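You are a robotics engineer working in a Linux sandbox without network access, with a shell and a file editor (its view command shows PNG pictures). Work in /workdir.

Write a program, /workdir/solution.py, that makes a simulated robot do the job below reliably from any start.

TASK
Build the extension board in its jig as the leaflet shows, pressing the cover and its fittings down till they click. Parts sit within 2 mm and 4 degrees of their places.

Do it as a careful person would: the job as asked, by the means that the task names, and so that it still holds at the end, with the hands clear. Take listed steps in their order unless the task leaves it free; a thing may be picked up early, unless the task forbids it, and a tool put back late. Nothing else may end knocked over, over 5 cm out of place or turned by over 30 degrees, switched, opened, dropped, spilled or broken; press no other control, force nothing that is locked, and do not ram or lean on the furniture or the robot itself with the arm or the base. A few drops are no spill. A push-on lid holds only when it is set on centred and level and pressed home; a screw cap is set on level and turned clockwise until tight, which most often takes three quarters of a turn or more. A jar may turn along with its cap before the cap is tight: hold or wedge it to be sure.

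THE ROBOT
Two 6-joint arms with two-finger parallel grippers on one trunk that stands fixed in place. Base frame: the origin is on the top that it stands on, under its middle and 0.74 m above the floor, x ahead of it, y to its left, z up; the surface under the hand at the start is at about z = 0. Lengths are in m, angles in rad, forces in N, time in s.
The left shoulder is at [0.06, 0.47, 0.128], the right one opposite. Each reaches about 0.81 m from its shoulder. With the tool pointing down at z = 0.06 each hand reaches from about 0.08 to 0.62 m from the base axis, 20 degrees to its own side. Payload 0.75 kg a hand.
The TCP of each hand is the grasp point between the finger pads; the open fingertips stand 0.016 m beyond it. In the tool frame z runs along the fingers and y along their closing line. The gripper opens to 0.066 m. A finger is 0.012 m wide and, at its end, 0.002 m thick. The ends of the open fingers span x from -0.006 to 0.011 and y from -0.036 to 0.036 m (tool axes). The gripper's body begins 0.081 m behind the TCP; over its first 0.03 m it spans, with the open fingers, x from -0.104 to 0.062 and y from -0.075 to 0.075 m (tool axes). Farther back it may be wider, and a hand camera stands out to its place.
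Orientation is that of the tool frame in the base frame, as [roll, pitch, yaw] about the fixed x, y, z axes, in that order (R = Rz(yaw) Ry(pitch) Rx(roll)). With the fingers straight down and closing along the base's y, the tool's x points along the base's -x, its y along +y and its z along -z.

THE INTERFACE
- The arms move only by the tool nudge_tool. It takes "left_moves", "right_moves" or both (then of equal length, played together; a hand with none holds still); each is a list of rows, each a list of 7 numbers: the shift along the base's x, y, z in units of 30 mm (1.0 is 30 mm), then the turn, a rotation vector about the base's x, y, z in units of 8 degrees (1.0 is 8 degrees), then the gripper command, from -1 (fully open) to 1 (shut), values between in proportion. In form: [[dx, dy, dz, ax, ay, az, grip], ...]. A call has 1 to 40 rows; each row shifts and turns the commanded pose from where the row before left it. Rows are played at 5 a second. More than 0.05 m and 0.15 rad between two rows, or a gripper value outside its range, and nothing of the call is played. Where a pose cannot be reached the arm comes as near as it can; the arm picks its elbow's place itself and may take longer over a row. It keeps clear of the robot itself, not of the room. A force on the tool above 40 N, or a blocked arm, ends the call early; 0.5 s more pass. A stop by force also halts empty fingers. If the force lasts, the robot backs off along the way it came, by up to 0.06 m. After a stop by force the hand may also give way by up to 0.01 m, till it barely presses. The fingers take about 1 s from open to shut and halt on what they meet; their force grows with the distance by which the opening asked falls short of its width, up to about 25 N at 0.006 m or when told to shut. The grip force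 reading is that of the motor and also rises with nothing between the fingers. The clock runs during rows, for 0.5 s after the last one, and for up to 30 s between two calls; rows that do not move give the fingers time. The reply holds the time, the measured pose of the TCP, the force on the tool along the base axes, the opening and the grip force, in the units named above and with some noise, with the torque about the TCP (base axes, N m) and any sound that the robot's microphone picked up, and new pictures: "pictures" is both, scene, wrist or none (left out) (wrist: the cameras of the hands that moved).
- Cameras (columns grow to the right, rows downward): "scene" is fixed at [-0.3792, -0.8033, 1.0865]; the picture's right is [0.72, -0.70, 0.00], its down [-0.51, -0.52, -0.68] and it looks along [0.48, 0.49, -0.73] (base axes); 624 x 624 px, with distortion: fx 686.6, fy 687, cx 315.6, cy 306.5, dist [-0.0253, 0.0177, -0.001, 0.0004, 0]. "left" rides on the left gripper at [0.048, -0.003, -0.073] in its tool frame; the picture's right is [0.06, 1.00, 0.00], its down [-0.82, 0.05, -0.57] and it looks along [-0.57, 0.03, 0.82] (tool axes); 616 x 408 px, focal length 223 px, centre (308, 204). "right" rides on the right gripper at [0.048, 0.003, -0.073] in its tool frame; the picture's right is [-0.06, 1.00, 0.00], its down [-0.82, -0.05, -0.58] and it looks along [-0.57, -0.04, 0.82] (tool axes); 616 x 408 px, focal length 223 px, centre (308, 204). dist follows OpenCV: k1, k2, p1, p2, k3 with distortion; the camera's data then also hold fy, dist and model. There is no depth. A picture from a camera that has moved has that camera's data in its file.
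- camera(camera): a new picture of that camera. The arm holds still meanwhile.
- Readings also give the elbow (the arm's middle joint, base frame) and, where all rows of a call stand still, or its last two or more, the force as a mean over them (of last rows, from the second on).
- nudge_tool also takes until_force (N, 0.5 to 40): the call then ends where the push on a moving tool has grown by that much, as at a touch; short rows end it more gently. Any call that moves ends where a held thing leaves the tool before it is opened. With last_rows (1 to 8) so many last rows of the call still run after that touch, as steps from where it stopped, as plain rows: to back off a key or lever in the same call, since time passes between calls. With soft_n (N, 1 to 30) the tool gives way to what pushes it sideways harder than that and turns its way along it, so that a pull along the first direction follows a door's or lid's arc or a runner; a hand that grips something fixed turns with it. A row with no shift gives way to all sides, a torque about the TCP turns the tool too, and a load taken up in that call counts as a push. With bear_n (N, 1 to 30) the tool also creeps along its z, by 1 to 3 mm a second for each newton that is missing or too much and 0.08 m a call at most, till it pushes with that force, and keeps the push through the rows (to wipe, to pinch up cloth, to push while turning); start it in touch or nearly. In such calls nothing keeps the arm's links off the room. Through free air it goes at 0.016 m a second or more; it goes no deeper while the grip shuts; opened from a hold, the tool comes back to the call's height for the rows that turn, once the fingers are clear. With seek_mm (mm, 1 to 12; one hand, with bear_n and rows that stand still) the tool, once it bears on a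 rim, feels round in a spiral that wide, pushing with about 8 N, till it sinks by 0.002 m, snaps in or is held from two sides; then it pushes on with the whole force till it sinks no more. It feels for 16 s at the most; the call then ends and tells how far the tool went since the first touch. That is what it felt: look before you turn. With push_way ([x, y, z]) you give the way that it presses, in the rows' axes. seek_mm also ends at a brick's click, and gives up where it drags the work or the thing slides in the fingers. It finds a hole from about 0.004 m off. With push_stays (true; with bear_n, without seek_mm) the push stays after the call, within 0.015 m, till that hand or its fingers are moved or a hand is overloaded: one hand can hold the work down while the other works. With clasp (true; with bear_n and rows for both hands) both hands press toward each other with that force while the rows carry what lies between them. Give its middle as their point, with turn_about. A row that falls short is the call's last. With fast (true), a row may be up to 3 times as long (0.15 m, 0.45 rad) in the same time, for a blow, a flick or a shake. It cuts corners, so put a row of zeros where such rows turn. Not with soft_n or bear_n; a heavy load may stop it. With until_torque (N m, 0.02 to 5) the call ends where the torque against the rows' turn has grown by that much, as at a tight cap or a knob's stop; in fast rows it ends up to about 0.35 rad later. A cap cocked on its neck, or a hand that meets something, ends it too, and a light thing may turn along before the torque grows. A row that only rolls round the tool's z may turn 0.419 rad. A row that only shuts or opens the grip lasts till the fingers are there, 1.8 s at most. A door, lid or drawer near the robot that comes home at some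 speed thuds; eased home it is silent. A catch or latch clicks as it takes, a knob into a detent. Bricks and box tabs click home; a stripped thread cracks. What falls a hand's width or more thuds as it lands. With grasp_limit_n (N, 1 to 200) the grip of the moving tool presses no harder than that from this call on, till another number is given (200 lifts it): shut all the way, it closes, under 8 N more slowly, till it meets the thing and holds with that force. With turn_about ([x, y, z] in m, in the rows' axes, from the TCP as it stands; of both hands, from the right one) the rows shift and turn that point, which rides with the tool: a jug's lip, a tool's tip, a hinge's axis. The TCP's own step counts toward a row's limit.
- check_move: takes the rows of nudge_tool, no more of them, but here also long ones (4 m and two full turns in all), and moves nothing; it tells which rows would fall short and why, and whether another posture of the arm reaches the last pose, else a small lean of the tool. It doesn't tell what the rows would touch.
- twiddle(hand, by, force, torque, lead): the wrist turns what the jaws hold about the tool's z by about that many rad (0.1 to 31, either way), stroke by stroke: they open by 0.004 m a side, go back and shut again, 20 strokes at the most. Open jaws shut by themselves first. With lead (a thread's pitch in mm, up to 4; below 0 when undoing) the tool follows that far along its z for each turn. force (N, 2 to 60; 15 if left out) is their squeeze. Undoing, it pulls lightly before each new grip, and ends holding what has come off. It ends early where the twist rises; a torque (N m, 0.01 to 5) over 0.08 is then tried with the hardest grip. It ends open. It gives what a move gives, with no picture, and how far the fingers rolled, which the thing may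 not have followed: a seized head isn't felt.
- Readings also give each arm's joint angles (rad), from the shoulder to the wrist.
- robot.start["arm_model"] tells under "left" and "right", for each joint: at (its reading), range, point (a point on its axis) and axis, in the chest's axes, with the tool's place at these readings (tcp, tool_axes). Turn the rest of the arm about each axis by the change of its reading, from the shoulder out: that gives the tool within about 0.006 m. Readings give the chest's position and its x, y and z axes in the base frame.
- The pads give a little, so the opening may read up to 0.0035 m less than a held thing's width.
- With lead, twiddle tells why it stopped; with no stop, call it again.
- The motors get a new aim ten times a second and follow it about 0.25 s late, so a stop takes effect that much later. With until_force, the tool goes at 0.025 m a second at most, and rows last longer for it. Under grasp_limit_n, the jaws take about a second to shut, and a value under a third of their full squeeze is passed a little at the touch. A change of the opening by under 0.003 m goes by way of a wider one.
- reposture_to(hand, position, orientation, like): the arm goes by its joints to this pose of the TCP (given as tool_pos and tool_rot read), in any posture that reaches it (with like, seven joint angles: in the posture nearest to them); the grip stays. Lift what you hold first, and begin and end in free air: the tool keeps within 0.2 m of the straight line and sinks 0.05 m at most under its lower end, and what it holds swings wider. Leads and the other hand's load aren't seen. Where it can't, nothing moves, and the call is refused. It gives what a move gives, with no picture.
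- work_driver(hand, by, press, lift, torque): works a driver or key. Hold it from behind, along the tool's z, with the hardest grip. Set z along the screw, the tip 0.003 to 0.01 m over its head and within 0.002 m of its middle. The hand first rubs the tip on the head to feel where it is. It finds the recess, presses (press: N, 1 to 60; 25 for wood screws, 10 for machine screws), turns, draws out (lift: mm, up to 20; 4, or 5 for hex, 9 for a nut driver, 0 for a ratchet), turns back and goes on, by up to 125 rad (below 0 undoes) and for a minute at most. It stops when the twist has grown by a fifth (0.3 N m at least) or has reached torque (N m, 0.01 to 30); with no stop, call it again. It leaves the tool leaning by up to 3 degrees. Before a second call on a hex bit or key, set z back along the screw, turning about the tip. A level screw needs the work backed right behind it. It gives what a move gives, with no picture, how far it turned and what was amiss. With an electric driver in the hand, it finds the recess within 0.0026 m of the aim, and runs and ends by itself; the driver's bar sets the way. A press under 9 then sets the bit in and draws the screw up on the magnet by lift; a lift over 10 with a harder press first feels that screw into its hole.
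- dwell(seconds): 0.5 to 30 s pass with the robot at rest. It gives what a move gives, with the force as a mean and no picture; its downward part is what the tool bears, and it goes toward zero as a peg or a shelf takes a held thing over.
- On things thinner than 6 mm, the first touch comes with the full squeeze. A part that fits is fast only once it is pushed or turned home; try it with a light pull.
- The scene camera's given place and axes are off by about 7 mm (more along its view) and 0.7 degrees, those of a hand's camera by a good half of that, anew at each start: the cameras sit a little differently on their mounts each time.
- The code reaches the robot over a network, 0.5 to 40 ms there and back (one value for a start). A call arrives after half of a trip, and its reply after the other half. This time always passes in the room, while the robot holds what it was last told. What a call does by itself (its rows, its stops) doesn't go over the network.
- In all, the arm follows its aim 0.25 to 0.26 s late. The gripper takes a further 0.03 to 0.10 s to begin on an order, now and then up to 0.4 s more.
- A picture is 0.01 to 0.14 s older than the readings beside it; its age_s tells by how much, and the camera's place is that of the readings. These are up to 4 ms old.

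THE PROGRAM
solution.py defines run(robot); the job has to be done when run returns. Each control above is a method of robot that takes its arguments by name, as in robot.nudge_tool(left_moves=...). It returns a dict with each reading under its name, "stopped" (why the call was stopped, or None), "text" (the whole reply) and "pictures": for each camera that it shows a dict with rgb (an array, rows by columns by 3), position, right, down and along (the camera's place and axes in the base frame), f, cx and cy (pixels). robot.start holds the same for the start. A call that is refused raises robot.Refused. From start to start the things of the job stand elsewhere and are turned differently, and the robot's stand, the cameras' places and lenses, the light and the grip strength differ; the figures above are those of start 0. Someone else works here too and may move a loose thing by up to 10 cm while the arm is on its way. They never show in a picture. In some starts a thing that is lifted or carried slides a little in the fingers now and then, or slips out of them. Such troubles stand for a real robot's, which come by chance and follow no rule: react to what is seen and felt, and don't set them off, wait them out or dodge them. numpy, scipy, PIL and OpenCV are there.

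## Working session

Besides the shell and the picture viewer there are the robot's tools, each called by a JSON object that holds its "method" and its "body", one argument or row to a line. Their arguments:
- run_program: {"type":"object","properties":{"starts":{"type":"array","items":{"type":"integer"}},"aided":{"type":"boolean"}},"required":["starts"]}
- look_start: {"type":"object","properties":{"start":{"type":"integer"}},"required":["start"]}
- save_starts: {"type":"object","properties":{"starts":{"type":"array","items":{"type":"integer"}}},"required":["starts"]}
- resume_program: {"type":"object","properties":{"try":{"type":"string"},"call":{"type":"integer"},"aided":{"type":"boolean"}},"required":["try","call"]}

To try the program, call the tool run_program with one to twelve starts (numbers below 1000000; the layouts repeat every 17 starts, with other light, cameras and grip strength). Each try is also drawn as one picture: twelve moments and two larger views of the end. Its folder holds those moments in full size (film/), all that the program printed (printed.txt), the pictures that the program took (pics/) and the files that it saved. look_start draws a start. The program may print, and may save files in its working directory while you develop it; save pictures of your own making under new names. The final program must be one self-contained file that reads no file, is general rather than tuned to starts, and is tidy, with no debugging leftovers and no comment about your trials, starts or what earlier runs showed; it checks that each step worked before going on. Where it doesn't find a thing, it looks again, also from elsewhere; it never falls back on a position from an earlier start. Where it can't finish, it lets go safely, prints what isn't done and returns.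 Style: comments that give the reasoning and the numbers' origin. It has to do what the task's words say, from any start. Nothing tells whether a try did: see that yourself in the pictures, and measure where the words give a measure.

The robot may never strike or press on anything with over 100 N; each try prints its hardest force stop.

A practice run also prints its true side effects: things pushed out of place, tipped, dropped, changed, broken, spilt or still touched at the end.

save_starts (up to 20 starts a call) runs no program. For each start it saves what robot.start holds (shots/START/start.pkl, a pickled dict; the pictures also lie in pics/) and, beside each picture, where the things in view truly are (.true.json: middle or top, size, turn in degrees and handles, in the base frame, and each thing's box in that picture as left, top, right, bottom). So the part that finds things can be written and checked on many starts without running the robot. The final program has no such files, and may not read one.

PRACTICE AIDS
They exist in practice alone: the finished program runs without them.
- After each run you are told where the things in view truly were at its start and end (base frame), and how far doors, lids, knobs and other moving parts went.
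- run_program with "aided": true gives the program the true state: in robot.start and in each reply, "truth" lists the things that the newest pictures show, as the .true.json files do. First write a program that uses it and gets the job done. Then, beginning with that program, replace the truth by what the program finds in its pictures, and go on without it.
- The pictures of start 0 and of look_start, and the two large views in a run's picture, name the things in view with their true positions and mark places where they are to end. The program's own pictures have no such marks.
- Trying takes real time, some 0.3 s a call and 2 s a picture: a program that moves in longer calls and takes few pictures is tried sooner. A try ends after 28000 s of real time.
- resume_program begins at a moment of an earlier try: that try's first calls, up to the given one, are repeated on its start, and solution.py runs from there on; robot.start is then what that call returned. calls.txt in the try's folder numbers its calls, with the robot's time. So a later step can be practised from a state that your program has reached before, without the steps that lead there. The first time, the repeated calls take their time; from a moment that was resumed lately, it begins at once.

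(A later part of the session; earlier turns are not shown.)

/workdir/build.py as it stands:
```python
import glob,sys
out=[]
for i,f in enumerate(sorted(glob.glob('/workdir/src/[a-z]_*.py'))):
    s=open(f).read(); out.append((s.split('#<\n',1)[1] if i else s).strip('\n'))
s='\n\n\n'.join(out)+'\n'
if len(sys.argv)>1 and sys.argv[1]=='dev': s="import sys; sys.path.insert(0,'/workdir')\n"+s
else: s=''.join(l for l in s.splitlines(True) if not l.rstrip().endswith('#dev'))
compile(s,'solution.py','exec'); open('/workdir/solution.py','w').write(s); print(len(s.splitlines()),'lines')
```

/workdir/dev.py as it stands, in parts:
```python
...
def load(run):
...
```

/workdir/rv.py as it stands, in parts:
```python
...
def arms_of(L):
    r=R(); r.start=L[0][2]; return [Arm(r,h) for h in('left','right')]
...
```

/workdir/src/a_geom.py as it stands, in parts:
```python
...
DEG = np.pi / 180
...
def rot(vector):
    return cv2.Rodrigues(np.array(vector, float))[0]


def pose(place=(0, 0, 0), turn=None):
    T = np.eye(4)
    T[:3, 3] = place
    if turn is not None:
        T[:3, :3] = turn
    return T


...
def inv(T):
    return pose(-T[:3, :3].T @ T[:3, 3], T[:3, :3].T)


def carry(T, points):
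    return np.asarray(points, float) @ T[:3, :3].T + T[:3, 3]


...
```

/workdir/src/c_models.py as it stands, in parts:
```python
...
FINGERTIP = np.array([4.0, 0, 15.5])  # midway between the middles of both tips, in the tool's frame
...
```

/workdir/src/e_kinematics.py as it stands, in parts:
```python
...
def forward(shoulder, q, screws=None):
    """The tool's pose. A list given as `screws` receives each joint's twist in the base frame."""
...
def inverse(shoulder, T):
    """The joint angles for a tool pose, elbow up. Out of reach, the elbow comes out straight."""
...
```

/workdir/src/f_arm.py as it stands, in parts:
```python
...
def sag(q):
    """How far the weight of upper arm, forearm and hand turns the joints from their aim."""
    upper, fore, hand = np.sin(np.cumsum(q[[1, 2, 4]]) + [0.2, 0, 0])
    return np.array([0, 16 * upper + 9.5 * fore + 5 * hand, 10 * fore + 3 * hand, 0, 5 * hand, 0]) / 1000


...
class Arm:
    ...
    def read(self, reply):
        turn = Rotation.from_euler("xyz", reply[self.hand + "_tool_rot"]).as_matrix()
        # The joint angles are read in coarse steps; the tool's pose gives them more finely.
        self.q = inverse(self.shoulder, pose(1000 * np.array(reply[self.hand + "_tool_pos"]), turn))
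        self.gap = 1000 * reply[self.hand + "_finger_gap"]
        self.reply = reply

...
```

```bash
cd /workdir; cat > q1.py <<'E'
import sys; from rv import *
run,a,b=sys.argv[1],int(sys.argv[2]),int(sys.argv[3])
L=dev.load(run); arms=arms_of(L)
for i in range(a,b+1):
    n,k,r,note=L[i]; j=0 if 'left_moves' in k else 1; arm=arms[j]; arm.read(r); arm.offsets=note[3][j][0]
    rows=np.array(k[arm.hand+'_moves']); J=[T for nm,T,s in note[2] if nm=='jig'][0]
    print(i,note[1],len(rows),'cmd',dev.fmt(J[:3,:3].T@rows[:,:3].sum(0)*30),'tip',dev.fmt(carry(inv(J)@arm.tool,FINGERTIP)),'F',r[arm.hand+'_contact_force'],'gap %.1f'%arm.gap,r.get('heard') or '',(r['stopped'] or '')[:40])
E
python q1.py 012_start17 37 44; python q1.py 012_start18 118 135;  python q1.py 012_start18 245 251; sed -n '/== terminal/,/== cover/p' runs/012_start18/trace.txt | grep -v -E "check|reject" | cut -c1-150
```

```text
37 lift 6 cmd [3.7 4.5 43.2] tip [-307.4 31.2 36.3] F [-0.1, 0.5, -5.9] gap 57.3  
38 carry 16 cmd [305.8 -35.8 12.5] tip [-1.9 -1.1 47.9] F [-4.0, 12.5, -1.8] gap 57.3  
39 near 5 cmd [-5.3 5.0 -28.0] tip [-1.6 -0.4 26.5] F [0.4, -1.4, 1.9] gap 57.3  
40 insert 2 cmd [1.2 -4.5 -3.5] tip [-2.8 1.5 22.0] F [1.1, -2.0, 2.5] gap 57.3  
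41 insert 2 cmd [1.4 -0.5 9.6] tip [-2.9 0.0 20.9] F [3.8, -8.6, -0.4] gap 57.3  
42 insert 2 cmd [0.4 -0.1 0.7] tip [-2.7 -0.9 18.8] F [3.8, -10.3, -2.0] gap 57.3  
43 open 2 cmd [0.0 0.0 0.0] tip [-4.1 -1.3 19.2] F [0.5, -0.6, -2.9] gap 64.3  
44 open 10 cmd [-2.1 0.8 76.4] tip [-4.5 -1.2 91.4] F [-0.5, -0.4, -4.3] gap 64.3  
118 insert 2 cmd [-0.2 0.6 0.9] tip [-92.0 0.3 31.7] F [4.8, -7.6, -2.1] gap 17.0  
119 insert 2 cmd [-0.4 -0.1 0.9] tip [-92.2 0.5 31.7] F [6.6, -7.9, -2.0] gap 17.0  
120 insert 2 cmd [0.4 -0.4 0.9] tip [-92.2 -0.6 32.0] F [3.7, -7.6, -2.5] gap 17.0  
121 insert 2 cmd [0.4 1.2 0.8] tip [-91.0 0.2 34.1] F [4.7, -7.2, -2.0] gap 17.0  
122 insert 2 cmd [-1.9 -0.6 -9.0] tip [-93.1 -0.5 33.0] F [-0.2, 1.6, 0.9] gap 17.0  
123 insert 2 cmd [3.1 5.9 4.1] tip [-90.5 1.9 35.0] F [-3.8, 6.4, -0.3] gap 17.0  
124 insert 5 cmd [-4.4 -2.9 -10.0] tip [-91.4 1.9 31.3] F [0.1, -0.2, 2.8] gap 17.0  
125 insert 6 cmd [0.1 -0.0 -5.0] tip [-91.3 1.5 28.8] F [-1.5, 0.9, 7.9] gap 17.0  
126 insert 3 cmd [-1.4 -0.9 -3.5] tip [-91.2 1.6 28.7] F [-1.2, 1.5, 10.3] gap 17.0  
127 insert 2 cmd [1.4 0.9 3.5] tip [-91.3 1.5 28.6] F [-0.2, -1.6, 8.4] gap 17.0  
128 near 3 cmd [5.8 -0.3 24.5] tip [-92.0 -0.8 33.7] F [0.8, -1.8, -4.4] gap 17.0  
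129 insert 2 cmd [-6.1 1.2 -14.2] tip [-91.1 1.3 34.3] F [-0.5, 0.9, 1.1] gap 17.0  
130 insert 2 cmd [-0.8 -0.6 -0.7] tip [-92.3 0.8 33.7] F [-1.5, 1.2, 0.8] gap 17.0  
131 insert 4 cmd [0.7 0.2 -5.3] tip [-90.3 2.0 30.6] F [-1.0, 0.2, 3.0] gap 17.0  
132 insert 5 cmd [0.1 0.0 -5.0] tip [-89.6 2.5 30.3] F [0.7, -2.7, 10.9] gap 17.0  
133 insert 3 cmd [-1.4 -0.9 -3.5] tip [-89.7 2.4 30.1] F [-0.2, 1.5, 10.3] gap 17.0  
134 insert 2 cmd [1.4 0.9 3.5] tip [-89.8 2.3 30.0] F [-1.4, 2.0, 8.3] gap 17.0  
135 near 3 cmd [5.8 -0.4 24.5] tip [-92.7 1.4 33.5] F [0.5, 0.4, -5.0] gap 17.0  
245 lift 6 cmd [-0.7 4.7 47.2] tip [370.1 216.4 42.4] F [0.4, -0.7, -4.2] gap 45.1  
246 carry 35 cmd [-366.0 -227.5 34.6] tip [4.2 0.1 87.4] F [-4.8, -10.3, -1.3] gap 45.1  
247 near 5 cmd [2.4 -1.9 -25.8] tip [3.4 -0.4 66.3] F [1.3, 1.4, 2.8] gap 45.1  
248 insert 2 cmd [-3.4 0.7 1.2] tip [3.8 -0.4 64.0] F [-3.7, -8.2, -0.6] gap 45.1  
249 insert 2 cmd [-0.5 -0.2 -0.5] tip [2.5 -0.7 62.3] F [-5.4, -9.6, -0.2] gap 45.1  
250 insert 2 cmd [4.0 -1.6 5.3] tip [4.1 -1.6 61.1] F [5.4, 9.2, 0.3] gap 45.1  
251 open 2 cmd [0.0 0.0 0.0] tip [4.4 -1.6 61.1] F [-1.8, -3.5, -1.1] gap 52.2  
104 == terminal block 113.70
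104 plan terminal block left 1.20 30 [293.2 475.6 0.0] [0.0 -4.0 -25.0 0.0 0.0 90.0]
106 plan terminal block left 1.20 30 [293.2 475.6 0.0] [0.0 -4.0 -25.0 0.0 0.0 90.0]
112 grasp 17.00 [-0.2 -0.3 0.6 0.2 -0.1 0.4] 1.03
112 hand 0.40 0.40 171 [0.0 -0.4 -0.2 0.1 -0.1 -0.4] [0.2 -0.6 -0.4 0.1 -0.5 -0.3] 17.00
113 hand 0.47 0.48 171 [-0.0 -0.2 -0.3 -0.0 0.1 -0.0] [-0.0 -0.3 -0.5 0.1 0.1 -0.0] 17.00
114 hand 0.44 0.44 168 [0.0 -0.1 -0.1 0.2 -0.0 -0.1] [0.0 -0.1 -0.3 0.5 -0.1 -0.1] 17.00
114 reg 0.52 450 [1.1 0.4 1.0 0.6 -0.1 0.0]
115 hand 0.41 0.40 171 [-0.2 0.0 0.2 0.1 0.1 -0.0] [-0.2 0.1 0.3 0.0 0.2 -0.0] 17.00
115 reg 0.53 450 [0.8 0.6 1.1 0.2 -0.1 0.1]
123 over [1.5 1.4 11.7 0.4 -0.4 0.1]
124 in [0.6 1.4 8.0 0.2 -0.4 0.4] ()
125 in [0.7 0.9 5.5 0.0 -0.4 0.5] ()
126 pushed [0.8 1.0 5.4 0.0 -0.4 0.5] ()
127 EV blocked terminal block
128 hand 0.34 0.34 171 [-0.0 -0.1 0.1 -0.1 0.0 0.1] [-0.1 -0.0 0.2 -0.3 0.2 0.1] 17.00
128 reg 0.50 450 [0.3 0.2 0.3 -0.2 -0.0 0.0]
130 over [-0.4 0.1 10.5 -0.0 0.1 0.4]
131 in [1.6 1.4 7.4 0.1 -0.4 -0.2] ()
132 in [2.3 2.0 7.2 0.3 -0.8 -0.1] ()
133 pushed [2.2 1.9 7.0 0.3 -0.8 -0.1] ()
134 EV blocked terminal block
135 hand 0.32 0.32 171 [0.0 -0.0 0.1 -0.2 0.0 0.1] [0.0 -0.0 0.3 -0.5 -0.0 0.1] 17.00
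135 reg 0.48 450 [0.4 0.4 0.1 -0.3 0.1 0.1]
140 over [-0.4 0.5 9.5 -0.2 0.1 -0.1]
141 in [0.8 2.1 7.7 -0.0 -0.3 0.2] ()
142 in [1.6 1.9 7.0 -0.2 -0.5 0.3] ()
143 pushed [1.6 1.6 6.6 0.2 -0.4 0.0] ()
144 EV blocked terminal block
145 hand 0.32 0.31 170 [0.0 -0.0 0.1 -0.1 0.0 0.1] [0.0 0.0 0.2 -0.2 -0.1 0.0] 17.00
145 reg 0.45 450 [0.6 0.1 0.1 -0.4 0.1 0.1]
153 over [0.3 0.2 9.6 0.1 -0.2 0.0]
154 in [-0.3 -1.2 6.2 0.4 -0.2 0.0] ()
155 in [-0.3 -0.9 2.1 0.3 -0.2 -0.1] ()
156 pushed [-1.1 -1.5 -0.1 0.1 0.1 -0.1] ()
159 reg 0.49 450 [0.2 0.1 0.5 0.2 -0.1 0.2]
159 seat terminal block 0.44 [-0.3 1.8 3.6 3.9 -0.2 -0.3] False
159 == cover 295.30
```

```bash
cd /workdir; cat > q2.py <<'E'
import sys; from rv import *
def series(run):
    L=dev.load(run); arms=arms_of(L); C=[forward(a.shoulder,a.aim) for a in arms]; out=[]
    for i in range(1,len(L)):
        n,k,r,note=L[i]
        if 'refused' in r: continue
        j=0 if 'left_moves' in k else 1; arm=arms[j]; q0=arm.q; a0=inverse(arm.shoulder,C[j]); arm.read(r); aims=[]
        for row in np.array(k[arm.hand+'_moves']): C[j]=pose(C[j][:3,3]+30*row[:3],rot(row[3:6]*8*DEG)@C[j][:3,:3]); aims.append(inverse(arm.shoulder,C[j]))
        out.append(dict(i=i,j=j,phase=note[1],q0=q0,q=arm.q,a0=a0,aims=np.array(aims),held=note[3][j][2] is not None,kind=note[0],t=r['time'],stop=r['stopped']))
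        if r['stopped']: C[j]=forward(arm.shoulder,arm.q-sag(arm.q))
    return out
if __name__=='__main__':
    f=lambda a:' '.join('%5.1f'%x for x in a*1000)
    for o in series(sys.argv[1]):
        if int(sys.argv[2])<=o['i']<=int(sys.argv[3]): print(o['i'],'%5.1f'%o['t'],'daim',f(o['aims'][-1]-o['a0']),'| dq',f(o['q']-o['q0']),'| lag',f(o['aims'][-1]+sag(o['q'])-o['q']))
E
python q2.py 012_start17 31 42;  python q2.py 012_start18 114 125; python q2.py 012_start18 246 250
```

```text
31 162.8 daim  84.4 -350.9 938.0  -2.7 -590.8 -704.3 | dq  74.9 -346.7 916.6   0.2 -577.6 -714.0 | lag  10.7 -12.4   8.3  -7.3  -1.7   9.1
32 165.7 daim   0.3  99.1  78.9  -4.1 -156.5  13.6 | dq   4.1  81.3  82.4  -2.9 -162.6   8.1 | lag   7.0   5.8   3.9  -8.5   4.4  14.6
33 167.6 daim  -8.7  12.5   7.5  -1.2 -20.9  -0.1 | dq   0.1  14.5   6.6  -3.4 -20.7   6.1 | lag  -1.8   3.9   4.7  -6.3   4.2   8.4
34 169.2 daim  -1.1  47.5  25.7   0.9 -74.2 -13.8 | dq  -0.5  48.3  23.1  -0.7 -72.0  -2.4 | lag  -2.4   3.4   6.9  -4.7   2.0  -3.1
35 170.1 daim  -0.8   4.4   3.6   3.7  -8.9  -2.4 | dq  -0.2   5.0   3.9   0.0  -8.8  -0.2 | lag  -3.0   2.8   6.6  -1.0   2.0  -5.2
36 172.2 daim   0.0   0.0   0.0   0.0   0.0   0.0 | dq  -1.9  -1.0   3.7   4.5  -5.2 -11.0 | lag  -1.2   3.8   2.9  -5.5   7.2   5.8
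37 174.1 daim  -1.4 -101.1 -57.3   3.4 126.5  -9.1 | dq  -1.6 -80.7 -46.1   3.7 128.5  -5.8 | lag  -0.9 -17.0  -7.6  -5.7   5.2   2.5
38 178.1 daim -492.1 732.2 -1165.2   0.7 439.7 -490.5 | dq -493.5 717.7 -1159.9   1.4 439.6 -490.2 | lag   0.6   8.9 -11.1  -6.4   5.4   2.2
39 179.9 daim  11.7  22.3  54.7   2.3 -63.0  14.0 | dq   4.7  24.6  31.9  -0.4 -53.0   8.0 | lag   7.5   6.7  11.6  -3.7  -4.6   8.1
40 181.0 daim -11.1  -0.5  13.2   6.7 -15.4 -15.6 | dq  -0.2   3.3   9.2   8.4 -11.6  -6.5 | lag  -3.3   2.8  15.6  -5.3  -8.4  -0.9
41 182.0 daim  -1.7 -20.2   4.2  -0.5  -3.2  -0.2 | dq  -2.4  -1.0   6.0   0.0  -4.9  -2.5 | lag  -2.7 -16.4  13.7  -5.8  -6.7   1.4
42 182.9 daim  -0.3  -1.6   0.6  -0.5  -1.8  11.3 | dq   0.0  -2.7  11.8  -4.4 -13.9   2.9 | lag  -3.0 -15.3   2.5  -2.0   5.4   9.8
114 244.1 daim -1051.7 699.5 -971.2   6.8 282.5 924.2 | dq -1048.0 686.6 -962.9   8.7 277.9 924.5 | lag  -2.2  15.6 -19.5  -1.2  14.1   3.2
115 245.8 daim  -5.3  29.3  42.1   9.1 -60.9 -19.1 | dq   0.8  31.3  21.0   4.0 -56.3 -10.9 | lag  -8.4  13.8   1.4   3.9   9.5  -4.9
116 247.0 daim  -2.0   4.9   3.1  -5.9  -3.6  13.8 | dq  -5.3   9.6   1.8   0.2   2.4   2.4 | lag  -5.0   9.1   2.7  -2.3   3.4   6.4
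117 247.9 daim   0.2 -20.3   1.7  -1.4  -3.2   0.9 | dq  -0.0  -0.6   2.4  -3.7  -5.6   2.4 | lag  -4.9 -10.7   2.1  -0.0   5.8   5.0
118 248.8 daim   0.2  -2.0   0.3   3.2  -0.3  -0.5 | dq  -0.3  -0.5   1.2   1.9  -1.8   1.0 | lag  -4.4 -12.2   1.2   1.3   7.3   3.5
119 249.8 daim   0.3  -1.7  -0.4  -0.3   3.1 -11.1 | dq  -0.2   0.5  -0.9   2.0   1.5  -1.0 | lag  -3.9 -14.4   1.6  -1.0   8.9  -6.6
120 250.7 daim   0.5  -2.0   0.1  -3.9  -0.2  -0.5 | dq  -0.0  -0.3  -0.7  -4.7   3.7  -5.1 | lag  -3.4 -16.1   2.4  -0.3   5.0  -2.1
121 251.6 daim   0.5  -1.8   0.5   3.7  -4.8  12.5 | dq   0.1  -5.2   1.6  -0.3  -6.7   2.2 | lag  -3.0 -12.8   1.4   3.8   7.0   8.2
122 252.6 daim   0.4  19.3  -0.4   1.5   4.0   1.2 | dq  -0.6   0.0   3.7   4.1   4.4   5.7 | lag  -2.0   6.5  -2.8   1.1   6.6   3.7
123 253.5 daim   8.8   1.3 -16.6  -3.4  -3.4 -12.2 | dq   0.9  -0.6  -5.8   1.3  -7.0  -7.5 | lag   5.9   8.4 -13.6  -3.5  10.2  -1.0
124 255.0 daim   0.2   8.3  21.6  -1.8 -10.2   2.3 | dq   2.6   4.0   6.6  -3.6  -8.5  -0.2 | lag   3.5  12.8   1.3  -1.7   8.5   1.5
125 256.8 daim   0.0   6.8   6.5  -0.0 -13.3   0.0 | dq   0.5   3.5   3.1  -3.3  -5.9  -0.3 | lag   3.0  16.2   4.7   1.6   1.0   1.9
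246 457.3 daim 909.9  68.9 -234.1   3.9 166.1 2223.8 | dq 902.7  42.9 -227.8  20.9 150.5 2200.2 | lag   4.2  19.9  -2.1 -10.7 -14.6  13.5
247 459.1 daim   4.6  17.2  59.1  -9.9 -66.4   5.5 | dq   2.9  13.8  48.9  -4.0 -70.5   3.3 | lag   5.9  23.3   8.0 -16.6 -10.5  15.7
248 460.4 daim   3.9   7.6 -16.8  -4.9   4.6  11.9 | dq   2.3   3.8   2.1  -4.5  -2.5  12.5 | lag   7.5  27.1 -10.9 -17.0  -3.4  15.0
249 461.3 daim   1.9   3.5  -4.2  -3.2   3.2   1.7 | dq   2.8  10.2 -11.6  -2.4   8.1   3.5 | lag   6.6  20.5  -3.5 -17.8  -8.3  13.3
250 462.3 daim   0.3 -20.6  16.8  -3.2   3.2  -0.3 | dq   0.2   0.4   3.1  -0.5   4.1   0.3 | lag   6.7  -0.4  10.1 -20.5  -9.2  12.7
```

```bash
cd /workdir && ls && wc -l src/* && cat build.py && cat dev.py && cat q2.py
```

```text
__pycache__
b1.py
b2.py
b3.py
b4.py
build.py
bundle.py
c1.py
crop.py
d1.py
d2.py
d3.py
d4.py
d5.py
data.py
dev.py
f1.py
f2.py
g1.py
g2.py
g3.py
g4.py
j1.py
j2.py
j3.py
k1.py
k2.py
k3.py
k4.py
kin0.py
l1.py
lay.py
m1.py
m2.py
m3.py
mont.py
old
p1.py
pics
pm.py
q1.py
q2.py
runs
rv.py
s1.py
shots
solution.py
src
start0
t1.py
t2.py
t3.py
v
vis.py
      0 src/__pycache__
     74 src/a_geom.py
     84 src/b_mesh.py
    188 src/c_models.py
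    247 src/d_vision.py
     38 src/e_kinematics.py
    164 src/f_arm.py
     70 src/g_calibration.py
    214 src/h_room.py
    198 src/i_search.py
    199 src/j_lookout.py
    300 src/k_job.py
   1776 totalwc: src/__pycache__: Is a directory
```

```bash
cd /workdir && cat src/e_kinematics.py src/f_arm.py
```

```text
from d_vision import *
#<
# ---------------------------------------------------------------------------------------------
# Kinematics, with the lengths and ranges of robot.start["arm_model"]. Joint angles count from the
# upright arm, about the axes below, so that both arms share one model.
# ---------------------------------------------------------------------------------------------

X, Y, Z = np.eye(3)
UPPER_ARM, FOREARM, HAND = np.array([59.5, 0, 300]), 300, 199.7
CHAIN = ((Z, 0 * Z), (Y, UPPER_ARM), (Y, FOREARM * Z), (Z, 0 * Z), (Y, 0 * Z), (Z, HAND * Z))
# The true ranges less a margin for the sag. The wrist is kept bent, clear of its singular posture.
LOWEST = np.array([-2.9, -1.7, 0.4, -1.5, 0.15, -2.98])
HIGHEST = np.array([2.9, 1.15, 3.03, 1.5, 2.14, 2.98])
DOWN = np.diag([-1.0, 1, -1])  # fingers straight down, closing along y


def forward(shoulder, q, screws=None):
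    """The tool's pose. A list given as `screws` receives each joint's twist in the base frame."""
    place, turn = shoulder, np.eye(3)
    for (axis, link), angle in zip(CHAIN, q):
        if screws is not None:
            screws.append(np.r_[np.cross(place, turn @ axis), turn @ axis])
        turn = turn @ rot(axis * angle)
        place = place + turn @ link
    return pose(place, turn)


def inverse(shoulder, T):
    """The joint angles for a tool pose, elbow up. Out of reach, the elbow comes out straight."""
    x, y, height = T[:3, 3] - HAND * T[:3, 2] - shoulder
    upper, offset = np.linalg.norm(UPPER_ARM), np.arctan2(UPPER_ARM[0], UPPER_ARM[2])
    cosine = (x * x + y * y + height ** 2 - upper ** 2 - FOREARM ** 2) / (2 * upper * FOREARM)
    bend, waist = np.arccos(np.clip(cosine, -1, 1)), np.arctan2(y, x)
    lean = (np.arctan2(np.hypot(x, y), height)
            - np.arctan2(FOREARM * np.sin(bend), upper + FOREARM * np.cos(bend)))
    M = rot(-Y * (lean + bend)) @ rot(-Z * waist) @ T[:3, :3]
    return np.array([waist, lean - offset, bend + offset, np.arctan2(M[1, 2], M[0, 2]),
                     np.arccos(np.clip(M[2, 2], -1, 1)), np.arctan2(M[2, 1], -M[2, 0])])
from e_kinematics import *
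#<
# ---------------------------------------------------------------------------------------------
# One arm. Its joints are springs with friction, so each is aimed beyond its goal by its sag and by
# the play that friction leaves; what error remains is learnt from the readings as a bias.
# ---------------------------------------------------------------------------------------------

PLAY = np.array([4.0, 9, 7, 1.2, 1.2, 5]) / 1000       # rad by which a joint trails its aim
STIFFNESS = np.array([43, 265, 227, 78, 37, 10]) * 1e3  # N mm per rad
WIDEST = 66                                             # mm between the open fingers


class Setback(Exception):
    """A step did not go as planned; the job recovers and tries that step again."""


def sag(q):
    """How far the weight of upper arm, forearm and hand turns the joints from their aim."""
    upper, fore, hand = np.sin(np.cumsum(q[[1, 2, 4]]) + [0.2, 0, 0])
    return np.array([0, 16 * upper + 9.5 * fore + 5 * hand, 10 * fore + 3 * hand, 0, 5 * hand, 0]) / 1000


def finger_body(gap):
    return [(mesh, pose(Y * side * gap / 2)) for side, mesh in FINGERS.items()]


def carriage_corners(gap, side):
    """The bracket that joins a finger to the gripper's rail, in the tool's frame."""
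    outline = ((17, -38), (25.5, -47), (29, -56), (22, -66), (-24, -66), (-19, -38))
    return np.array([[x, side * (gap / 2 + y), z] for x, z in outline for y in (4.5, 35)])


class Arm:
    def __init__(self, robot, hand):
        self.robot, self.hand = robot, hand
        self.side = 1 if hand == "left" else -1
        self.shoulder = np.array([60.0, 470 * self.side, 128])
        self.offsets, self.slack, self.bias = np.zeros((3, 6))  # offsets: true angles less read ones
        self.opening, self.held, self.heard = WIDEST, None, ""
        self.read(robot.start)
        self.aim = self.q - sag(self.q)
        picture = robot.start["pictures"][hand]
        axes = Rotation.from_matrix(np.transpose([picture[name] for name in ("right", "down", "along")]))
        self.mount = inv(self.tool) @ pose(1000 * np.array(picture["position"]), axes.as_matrix())

    def read(self, reply):
        turn = Rotation.from_euler("xyz", reply[self.hand + "_tool_rot"]).as_matrix()
        # The joint angles are read in coarse steps; the tool's pose gives them more finely.
        self.q = inverse(self.shoulder, pose(1000 * np.array(reply[self.hand + "_tool_pos"]), turn))
        self.gap = 1000 * reply[self.hand + "_finger_gap"]
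        self.reply = reply

    def tool_at(self, q, screws=None):
        return forward(self.shoulder, q + self.offsets, screws)

    @property
    def tool(self):
        return self.tool_at(self.q)

    def carry_along(self):
        if self.held:
            thing, in_tool = self.held
            thing.T = self.tool @ in_tool

    def joints(self, T):
        """The readings at which the tool truly has this pose, with the wrist's roll wrapped."""
        return wrap(inverse(self.shoulder, T) - self.offsets)

    def spare(self, T):
        """The least angle by which a joint could still turn at this pose; negative out of reach."""
        q = self.joints(T)
        return min((q - LOWEST).min(), (HIGHEST - q).min())

    def within_reach(self, T, reach=592):
        """The pose, drawn level toward the shoulder if the wrist would be farther than `reach`."""
        wrist = T[:3, 3] - HAND * T[:3, 2] - self.shoulder
        share = np.sqrt(max(reach ** 2 - wrist[2] ** 2, 1)) / np.hypot(*wrist[:2])
        return pose(wrist * [1, 1, 0] * min(share - 1, 0)) @ T

    def play(self, aims, rest=0, picture=False):
        """Plays one row for each aim and `rest` still ones. Sounds are added to `heard`."""
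        rows, before = [], forward(self.shoulder, self.aim)
        grip = float(np.clip(1 - 2 * self.opening / WIDEST, -1, 1))
        for aim in list(aims) + [aims[-1] if len(aims) else self.aim] * rest:
            self.aim, after = aim, forward(self.shoulder, aim)
            shift, turn = (after - before)[:3, 3], rotvec(after[:3, :3] @ before[:3, :3].T)
            count = 1 + int(max(np.linalg.norm(shift) / 48, np.linalg.norm(turn) / 0.145))  # a row's limits
            rows += [np.r_[shift / 30 / count, turn / (8 * DEG) / count, grip].tolist()] * count
            before = after
        for first in range(0, len(rows), 40):
            shown = "wrist" if picture and first + 40 >= len(rows) else "none"
            self.read(self.robot.nudge_tool(**{self.hand + "_moves": rows[first:first + 40]}, pictures=shown))
            self.carry_along()
            self.heard += " " + (self.reply.get("heard") or "")
            if self.reply["stopped"]:
                # After a stop the robot aims at where it stands.
                self.aim, self.slack, self.bias = self.q - sag(self.q), np.zeros(6), np.zeros(6)
                raise Setback(f"the {self.hand} arm was stopped: {self.reply['stopped']}")

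    def aims_for(self, path):
        aims, before = [], self.q
        for q in path:
            self.slack = np.where(np.abs(q - before) > 0.001, np.sign(q - before) * PLAY, self.slack)
            aims.append(q - sag(q) + self.slack + self.bias)
            before = q
        return aims

    def follow(self, path, picture=False):
        """Moves through free air along joint angles, a row for each."""
        self.play(self.aims_for(path), 1 + picture, picture)
        # Friction explains an error of twice the play at most; more is a touch, and is not learnt.
        self.bias = self.bias + 0.6 * np.clip(path[-1] - self.q, -2 * PLAY - 0.003, 2 * PLAY + 0.003)

    def line(self, goal, step):
        """Joint angles along the straight way to a pose, `step` mm or 4 degrees apart."""
        start = self.tool
        shift, turn = (goal - start)[:3, 3], rotvec(goal[:3, :3] @ start[:3, :3].T)
        count = int(max(np.linalg.norm(shift) / step, np.linalg.norm(turn) / (4 * DEG))) + 1
        path = [self.joints(pose(start[:3, 3] + share * shift, rot(share * turn) @ start[:3, :3]))
                for share in np.arange(1, count + 1) / count]
        return np.unwrap([self.q] + path, axis=0)[1:]

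    def move(self, goal, step=10, picture=False):
        self.follow(self.line(goal, step), picture)

    def home_in(self, goal, tolerance, point=FINGERTIP):
        """Corrects till `point` of the tool is within `tolerance` mm of where it should be."""
        bias = self.bias
        for tries in range(8):
            miss = carry(goal, point) - carry(self.tool, point)
            if tries >= 3 and np.linalg.norm(miss) > 3:
                self.bias = bias
                raise Setback(f"something is in the {self.hand} hand's way")
            turn = rotvec(goal[:3, :3] @ self.tool[:3, :3].T)
            if (np.hypot(*miss[:2]) < tolerance and abs(miss[2]) < tolerance + 0.3
                    and np.linalg.norm(turn) < tolerance * 0.8 * DEG):
                return
            self.move(goal)

    def pushed(self, aim, force):
        """An aim changed so that the joints' springs add a force straight down at the fingertips."""
        screws = []
        tip = carry(self.tool_at(self.q, screws), FINGERTIP)
        return aim + np.array(screws) @ np.r_[-Z, np.cross(tip, -Z)] * force / STIFFNESS

    def grip(self, opening, picture=False):
        """The fingers take a second for their whole way and may start late; a row lasts 0.2 s."""
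        rows = 2 + int(5 * abs(opening - self.opening) / WIDEST)
        self.opening = opening
        self.play([], rows, picture)

    def view(self, fingers=False):
        """The picture of the last call, less what the gripper hides (but for `fingers`, its blades)."""
        view = View(self.reply["pictures"][self.hand], self.tool @ self.mount)
        view.arm, view.q = self, self.q
        mask = np.zeros(view.hidden.shape, np.uint8)
        hulls = [carriage_corners(self.gap, side) for side in FINGERS]
        if not fingers:
            hulls += [carry(place, mesh.corners) for mesh, place in finger_body(self.gap)]
        for corners in hulls:
            uv = np.clip(view.project(carry(inv(self.mount), corners)), -3000, 3000)
            cv2.fillConvexPoly(mask, cv2.convexHull(uv.round().astype(np.int32)), 1)
        view.hidden = cv2.dilate(mask, np.ones((5, 5), np.uint8)) > 0
        return view
```

```bash
cd /workdir && cat src/k_job.py
```

```text
from j_lookout import *
#<
# ---------------------------------------------------------------------------------------------
# The job
# ---------------------------------------------------------------------------------------------

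CELLS = np.stack(np.meshgrid(np.arange(-10, 670, 25), np.arange(-725, 740, 25), [10.0]), -1).reshape(-1, 3)
WORKABLE = 40  # a transfer that costs more would come within a millimetre or so of something


class Job:
    def __init__(self, robot):
        self.arms, self.room = [Arm(robot, hand) for hand in ("left", "right")], Room()
        self.lookout, self.active = Lookout(self.arms, self.room), None
        self.unseen = np.ones(len(CELLS))  # how much each cell of the table is worth another look
        self.latest = {}                   # each arm's last picture with nothing in its hand
        self.phase = 'start'  #dev

    # Getting about ---------------------------------------------------------------------------

    def travel(self, arm, goal, picture=False):
        if self.active not in (None, arm):
            self.park(self.active)
        self.active = arm
        points, skip = hand_points(arm.gap if arm.held else max(arm.gap, arm.opening)), []
        if arm.held:
            thing, in_tool = arm.held
            points, skip = np.vstack([points, carry(in_tool, load_points(thing.kind))]), [thing]
        arm.follow(plan_way(arm, arm.within_reach(goal), self.room.obstacles(skip), points), picture)

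    def park(self, arm):
        """Straight ahead of its own base, an arm is clear of the other one and of the leaflet."""
        self.travel(arm, pose((290, 480 * arm.side, 200), DOWN))
        self.active = None

    def rise(self, arm, height, picture=False):
        arm.move(arm.within_reach(raised(arm.tool, height)), picture=picture)

    # Looking ---------------------------------------------------------------------------------

    def coverage(self, camera, view):
        """How well each cell shows from there, with the gripper in the picture as in `view`."""
        uv = view.project(carry(inv(camera), CELLS))
        shown = np.mean([view.shows(uv + step) for step in ((0, 25), (0, -25), (25, 0), (-25, 0))], 0)
        return shown ** 2 * command(camera, CELLS) ** 2

    def look(self, arm, target=None):
        view = self.latest[arm] = arm.view()
        self.lookout.observe(view, target)
        self.unseen *= 1 - 0.8 * self.coverage(view.camera, view)
        return view

    def explore(self):
        """Takes the picture that shows most of what has been seen least."""
        self.phase = 'explore'  #dev
        obstacles, options = self.room.obstacles(), []
        # Till the leaflet is found, the hands stay farther back than they started.
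        front = 600 if self.room.loose(LEAFLET) else 280
        for arm, waist, radius, yaw in itertools.product(
                self.arms, range(-90, 31, 15), (230, 330, 430), range(0, 360, 45)):
            place = arm.shoulder * [1, 1, 0] + rot(Z * waist * DEG * arm.side) @ [radius, 0, 230]
            T = pose(place, rot(Z * yaw * DEG) @ DOWN)
            if place[0] < front and place[1] * arm.side > 60 and arm.spare(T) > 0.1:
                worth = self.unseen @ self.coverage(T @ arm.mount, self.latest[arm])
                options.append((worth * (1 if arm is self.active else 0.6), arm, T))
        for _, arm, T in sorted(options, key=lambda option: -option[0]):
            if obstacles.gaps(carry(T, hand_points(WIDEST))).min() > NEAR - 1:
                self.travel(arm, T, picture=True)
                self.look(arm)
                return

    def miss(self, place):
        """A thing has gone from this place: it was moved by up to 100 mm, or has fallen and bounced."""
        distance = np.linalg.norm((CELLS - place)[:, :2], axis=1)
        self.unseen = np.maximum(self.unseen, 0.02 + 5 * np.exp(-0.5 * (distance / 80) ** 2))

    def lacking(self, kinds):
        return [kind for kind in kinds if sum(thing.kind is kind for thing in self.room.things) < COUNTS[kind]]

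    def survey(self):
        for arm in self.arms:
            self.lookout.see_fingers(arm)
            self.look(arm)
            for opening in (40, 14):
                arm.grip(opening, picture=True)
                self.lookout.see_fingers(arm)
            self.latest[arm] = arm.view()
        for arm in self.arms:
            self.park(arm)
        for _ in range(20):
            if not self.lacking([JIG, LEAFLET]):
                break
            self.explore()
        else:
            raise Setback("the jig or the leaflet cannot be found")
        jig = self.lookout.jig
        for arm in self.arms:
            # Close views of the jig from two sides tie both arms to it.
            self.phase = 'jig'  #dev
            for aside, height, yaw in ((150, 190, 20), (130, 140, 70)):
                T = pose(jig.T[:3, 3] + [-20, aside * arm.side, height], rot(-Z * yaw * DEG * arm.side) @ DOWN)
                self.travel(arm, T, picture=True)
                self.look(arm)
        jig.seat = np.eye(4)
        for _ in range(16):
            if not self.lacking([kind for kind, _ in STEPS]):
                break
            self.explore()

    # Picking up ------------------------------------------------------------------------------

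    def plan(self, thing, place):
        turns = [flat(0, 0, 0, 2 * np.pi * k / thing.kind.turns) for k in range(thing.kind.turns)]
        jig = self.lookout.jig.T
        return plan_transfer(self.arms, thing, [jig @ place @ turn for turn in turns], self.room.obstacles([thing]))

    def choose(self, kind, place):
        for _ in range(25):
            things = sorted(self.room.loose(kind), key=lambda thing: -thing.merit)[:COUNTS[kind]]
            if things:
                # Of several, the most awkward goes first, while there is most room round its place.
                costs = [self.plan(thing, place)[0] for thing in things]
                return things[np.argmax([cost if cost < WORKABLE else -min(cost, 1e9) for cost in costs])]
            self.explore()
        raise Setback(f"the {kind.name} cannot be found")

    def sight(self, arm, thing):
        """Looks at a thing that is about to be taken; returns its pose as measured from here."""
        place = thing.T[:3, 3]
        view = self.look(arm, thing)
        if thing not in self.room.things or thing.sighting[1] is not view.q:
            self.room.things = [other for other in self.room.things if other is not thing]
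            self.miss(place)
            raise Setback(f"the {thing.kind.name} is not where it was")
        T = view.camera @ thing.sighting[2]
        return flat(*T[:3, 3], yaw_of(T)) if thing.rest.upright else T

    def pick(self, thing, place):
        kind, hovering = thing.kind, None
        above = kind.top - kind.grip_at[2]
        self.phase = 'hover'  #dev
        for _ in range(4):
            cost, *plan = self.plan(thing, place)
            if cost == np.inf:
                raise Setback(f"the {kind.name} is out of reach")
            arm, grasp, opening, target = plan
            trace('plan', kind.name, arm.hand, cost, opening, thing.T[:3, 3], tw(inv(pose(turn=DOWN)) @ grasp.tool))  #dev
            goal = arm.within_reach(raised(thing.T @ grasp.tool, above + 50))
            off = to_twist(inv(goal) @ arm.tool)
            if hovering is arm and np.linalg.norm(off[:3]) < 25 and np.linalg.norm(off[3:]) < 15 * DEG:
                break
            arm.opening, hovering = opening, arm
            self.travel(arm, goal, picture=True)
            self.sight(arm, thing)
        if cost > WORKABLE:
            raise Setback(f"there is no room to take the {kind.name}")
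        self.phase = 'close'  #dev
        arm.opening = opening
        arm.move(arm.within_reach(raised(thing.T @ grasp.tool, above + 8)), picture=True)
        T = self.sight(arm, thing)
        self.phase = 'descend'  #dev
        arm.home_in(raised(T @ grasp.tool, above + 3), 1)
        arm.move(raised(T @ grasp.tool, 2), 5)
        arm.home_in(T @ grasp.tool, 0.7)
        arm.grip(0, picture=True)
        trace('grasp', arm.gap, tw(inv(T @ grasp.tool) @ arm.tool), T[2, 3] - thing.T[2, 3])  #dev
        if abs(arm.gap + 1 - grasp.width) > 2.5:  # the pads give by about 1 mm
            raise Setback(f"the {kind.name} is not between the fingers")
        in_tool = inv(arm.tool) @ T
        arm.held = thing, pose(-Y * carry(in_tool, kind.grip_at)[1]) @ in_tool  # the fingers centre it
        thing.sighting, thing.distance = None, np.inf
        self.lookout.see_in_hand(arm.view())  #dev
        self.phase = 'lift'  #dev
        self.rise(arm, 35, picture=True)
        self.lookout.see_in_hand(arm.view())
        return arm, inv(self.lookout.jig.T) @ target

    # Building in -----------------------------------------------------------------------------

    def insert(self, arm, place):
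        thing, jig = arm.held[0], self.lookout.jig
        kind, stop = thing.kind, 2.5 * thing.kind.clicks

        def over(height):
            return raised(jig.T @ place, height) @ inv(arm.held[1])

        def error():
            return to_twist(inv(jig.T @ place) @ thing.T)

        def take_aim():
            view = arm.view()
            self.lookout.see_in_hand(view)
            return self.lookout.register(view)

        self.phase = 'carry'  #dev
        self.travel(arm, over(kind.depth + 25), picture=True)
        take_aim()
        for shift in ((0, 0), (0, 0), (0, 0.8), (0, -0.8), (0.8, 0), (-0.8, 0)):
            self.phase = 'near'  #dev
            arm.move(over(kind.depth + 4), picture=True)
            take_aim()
            self.phase = 'insert'  #dev
            nudge = pose(jig.T[:3, :3] @ np.r_[shift, 0])
            arm.home_in(nudge @ over(kind.depth + 2), 0.5, arm.held[1][:3, 3])
            trace('over', tw(inv(jig.T @ place) @ thing.T))  #dev
            for height in (kind.depth - 3, stop):
                arm.play(arm.aims_for(arm.line(nudge @ over(height), 2)), 1)
                trace('in', tw(inv(jig.T @ place) @ thing.T), arm.heard.split())  #dev
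            if error()[2] > stop + 1.5 or not kind.clicks:
                aim = arm.aim
                arm.play([arm.pushed(aim, 3)], 2)
                trace('pushed', tw(inv(jig.T @ place) @ thing.T), arm.heard.split())  #dev
                arm.play([aim], 1)
            if error()[2] < kind.depth - 3:
                return
            trace('EV blocked', kind.name)  #dev
        raise Setback(f"the {kind.name} does not go in")

    def let_go(self, arm):
        self.phase = 'open'  #dev
        arm.opening, arm.held = arm.gap, None
        arm.grip(min(arm.gap + 1 + LET_GO, WIDEST))

    def press(self, arm, thing):
        """Presses on a part with the shut fingers, ever harder, till it is heard to snap in."""
        self.phase = 'press'  #dev
        top = carry(thing.T, [-16 * (thing.kind is COVER), 0, thing.kind.top])  # a bar between two windows
        touch = pose(top, arm.tool[:3, :3]) @ pose(-FINGERTIP)
        arm.grip(0)
        arm.home_in(raised(touch, 8), 1)
        arm.play(arm.aims_for(arm.line(raised(touch, 2), 2)), 1)
        aim = arm.aim
        for force in (3, 7, 11, 16, 0, 7, 16, 22):
            arm.play([arm.pushed(aim, force)], 2)
            trace('press', force, carry(inv(thing.T) @ arm.tool, FINGERTIP) - [0, 0, thing.kind.top], arm.heard.split())  #dev
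            if latched(arm.heard):
                break
        arm.play([aim], 1)
        arm.move(arm.within_reach(raised(touch, 35)), picture=True)

    def build_in(self, kind, place):
        thing = self.choose(kind, place)
        arm, place = self.pick(thing, place)
        arm.heard = ""
        self.insert(arm, place)
        self.let_go(arm)
        thing.seat, thing.T = place, self.lookout.jig.T @ place
        self.phase = 'leave'  #dev
        self.rise(arm, kind.top - kind.grip_at[2] + 15, picture=True)
        if kind.clicks and not latched(arm.heard):
            self.press(arm, thing)
        self.phase = 'verify'  #dev
        view = arm.view()
        self.lookout.register(view)
        seen = inv(view.camera) @ thing.T  #dev
        fit = fit_body(view, kind.body, seen, spread(1.5, 1.5), self.lookout.scene(view, [thing]))  #dev
        trace('seat', kind.name, fit.quality, tw(inv(seen) @ fit.T), kind.clicks and not latched(arm.heard) and 'EV nosnap')  #dev

    def recover(self):
        self.phase = 'recover'  #dev
        arm = self.active
        if arm is None:
            return
        if arm.held:
            thing = arm.held[0]
            self.room.things.remove(thing)
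            self.miss(thing.T[:3, 3])
        if arm.opening == 0:
            self.let_go(arm)
        self.rise(arm, max(110 - arm.tool[2, 3], 5), picture=True)
        self.look(arm)

    def run(self):
        self.survey()
        for kind, place in STEPS:
            for _ in range(6):
                trace('==', kind.name, self.arms[0].reply['time'])  #dev
                self.kind = kind.name  #dev
                try:
                    self.build_in(kind, place)
                    break
                except Setback as setback:
                    trace('EV setback', kind.name, self.phase, setback, self.active and self.active.heard)  #dev
                    self.recover()
            else:
                print(f"Not done: the {kind.name} and the steps after it.")
                break
        if self.active:
            self.park(self.active)


def latched(heard):
    """A catch snaps as it takes, and pops if it lets go again."""
    return heard.rfind("snap") > heard.rfind("pop")


def run(robot):
    return devrun(robot, Job)  #dev
    Job(robot).run()
from dev import devrun  #dev
```

```bash
cd /workdir && cat build.py; cat dev.py; cat q2.py; cat q1.py
```

```text
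import glob,sys
out=[]
for i,f in enumerate(sorted(glob.glob('/workdir/src/[a-z]_*.py'))):
    s=open(f).read(); out.append((s.split('#<\n',1)[1] if i else s).strip('\n'))
s='\n\n\n'.join(out)+'\n'
if len(sys.argv)>1 and sys.argv[1]=='dev': s="import sys; sys.path.insert(0,'/workdir')\n"+s
else: s=''.join(l for l in s.splitlines(True) if not l.rstrip().endswith('#dev'))
compile(s,'solution.py','exec'); open('/workdir/solution.py','w').write(s); print(len(s.splitlines()),'lines')
"""Development helpers: logging proxy."""
import pickle, time, copy, numpy as np
class Logged:
    def __init__(s,robot):
        s._r=robot; s.Refused=robot.Refused; s.start=robot.start; s.log=[('start',{},s._slim(robot.start),None)]; s.note=None
    def _slim(s,r):
        r=dict(r)
        if r.get('pictures'):
            import cv2
            r['pictures']={c:{**{a:b for a,b in p.items() if a!='rgb'},'png':cv2.imencode('.png',np.ascontiguousarray(p['rgb']))[1]} for c,p in r['pictures'].items()}
        return r
    def __getattr__(s,n):
        def f(**k):
            try: r=getattr(s._r,n)(**k)
            except s.Refused as e:
                s.log.append((n,k,{'refused':str(e)},None)); raise
            s.log.append((n,copy.deepcopy(k),s._slim(r),copy.deepcopy(s.note() if callable(s.note) else s.note))); return r
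        return f
    def save(s): pickle.dump(s.log,open('log.pkl','wb'))
def load(run):
    import cv2
    L=pickle.load(open(f'/workdir/runs/{run}/log.pkl','rb'))
    class P(dict):
        def __missing__(s,k):
            if k=='rgb': return cv2.imdecode(s['png'],1)
            raise KeyError(k)
    for n,k,r,_ in L:
        if r.get('pictures'): r['pictures']={c:P(p) for c,p in r['pictures'].items()}
    return L
TRACE=[None,None]
def fmt(a):
    if isinstance(a,(float,np.floating)): return '%.2f'%a
    if isinstance(a,np.ndarray): return '['+' '.join('%.1f'%x for x in a.ravel())+']'
    if isinstance(a,(tuple,list)): return '('+' '.join(fmt(x) for x in a)+')'
    return str(a)
def trace(*a):
    if TRACE[0]: print(len(TRACE[1].log)-1,*[fmt(x) for x in a],file=TRACE[0],flush=True)
def tw(T):
    from scipy.spatial.transform import Rotation
    return np.r_[T[:3,3],Rotation.from_matrix(T[:3,:3]).as_rotvec(degrees=True)]
def devrun(robot,Job):
    import traceback
    robot=Logged(robot); TRACE[:]=open('trace.txt','w'),robot; t0=time.process_time()
    try:
        s=Job(robot); s.kind='survey'
        robot.note=lambda:(s.kind,s.phase,[(x.kind.name,x.T.copy(),x.seat) for x in s.room.things],[(a.offsets,a.mount,a.held and a.held[1]) for a in s.arms])
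        s.run()
    except BaseException: trace('EV crash',traceback.format_exc()); print('crash')
    finally: trace('end',time.process_time()-t0); robot.save()
import sys; from rv import *
def series(run):
    L=dev.load(run); arms=arms_of(L); C=[forward(a.shoulder,a.aim) for a in arms]; out=[]
    for i in range(1,len(L)):
        n,k,r,note=L[i]
        if 'refused' in r: continue
        j=0 if 'left_moves' in k else 1; arm=arms[j]; q0=arm.q; a0=inverse(arm.shoulder,C[j]); arm.read(r); aims=[]
        for row in np.array(k[arm.hand+'_moves']): C[j]=pose(C[j][:3,3]+30*row[:3],rot(row[3:6]*8*DEG)@C[j][:3,:3]); aims.append(inverse(arm.shoulder,C[j]))
        out.append(dict(i=i,j=j,phase=note[1],q0=q0,q=arm.q,a0=a0,aims=np.array(aims),held=note[3][j][2] is not None,kind=note[0],t=r['time'],stop=r['stopped']))
        if r['stopped']: C[j]=forward(arm.shoulder,arm.q-sag(arm.q))
    return out
if __name__=='__main__':
    f=lambda a:' '.join('%5.1f'%x for x in a*1000)
    for o in series(sys.argv[1]):
        if int(sys.argv[2])<=o['i']<=int(sys.argv[3]): print(o['i'],'%5.1f'%o['t'],'daim',f(o['aims'][-1]-o['a0']),'| dq',f(o['q']-o['q0']),'| lag',f(o['aims'][-1]+sag(o['q'])-o['q']))
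import sys; from rv import *
run,a,b=sys.argv[1],int(sys.argv[2]),int(sys.argv[3])
L=dev.load(run); arms=arms_of(L)
for i in range(a,b+1):
    n,k,r,note=L[i]; j=0 if 'left_moves' in k else 1; arm=arms[j]; arm.read(r); arm.offsets=note[3][j][0]
    rows=np.array(k[arm.hand+'_moves']); J=[T for nm,T,s in note[2] if nm=='jig'][0]
    print(i,note[1],len(rows),'cmd',dev.fmt(J[:3,:3].T@rows[:,:3].sum(0)*30),'tip',dev.fmt(carry(inv(J)@arm.tool,FINGERTIP)),'F',r[arm.hand+'_contact_force'],'gap %.1f'%arm.gap,r.get('heard') or '',(r['stopped'] or '')[:40])
```

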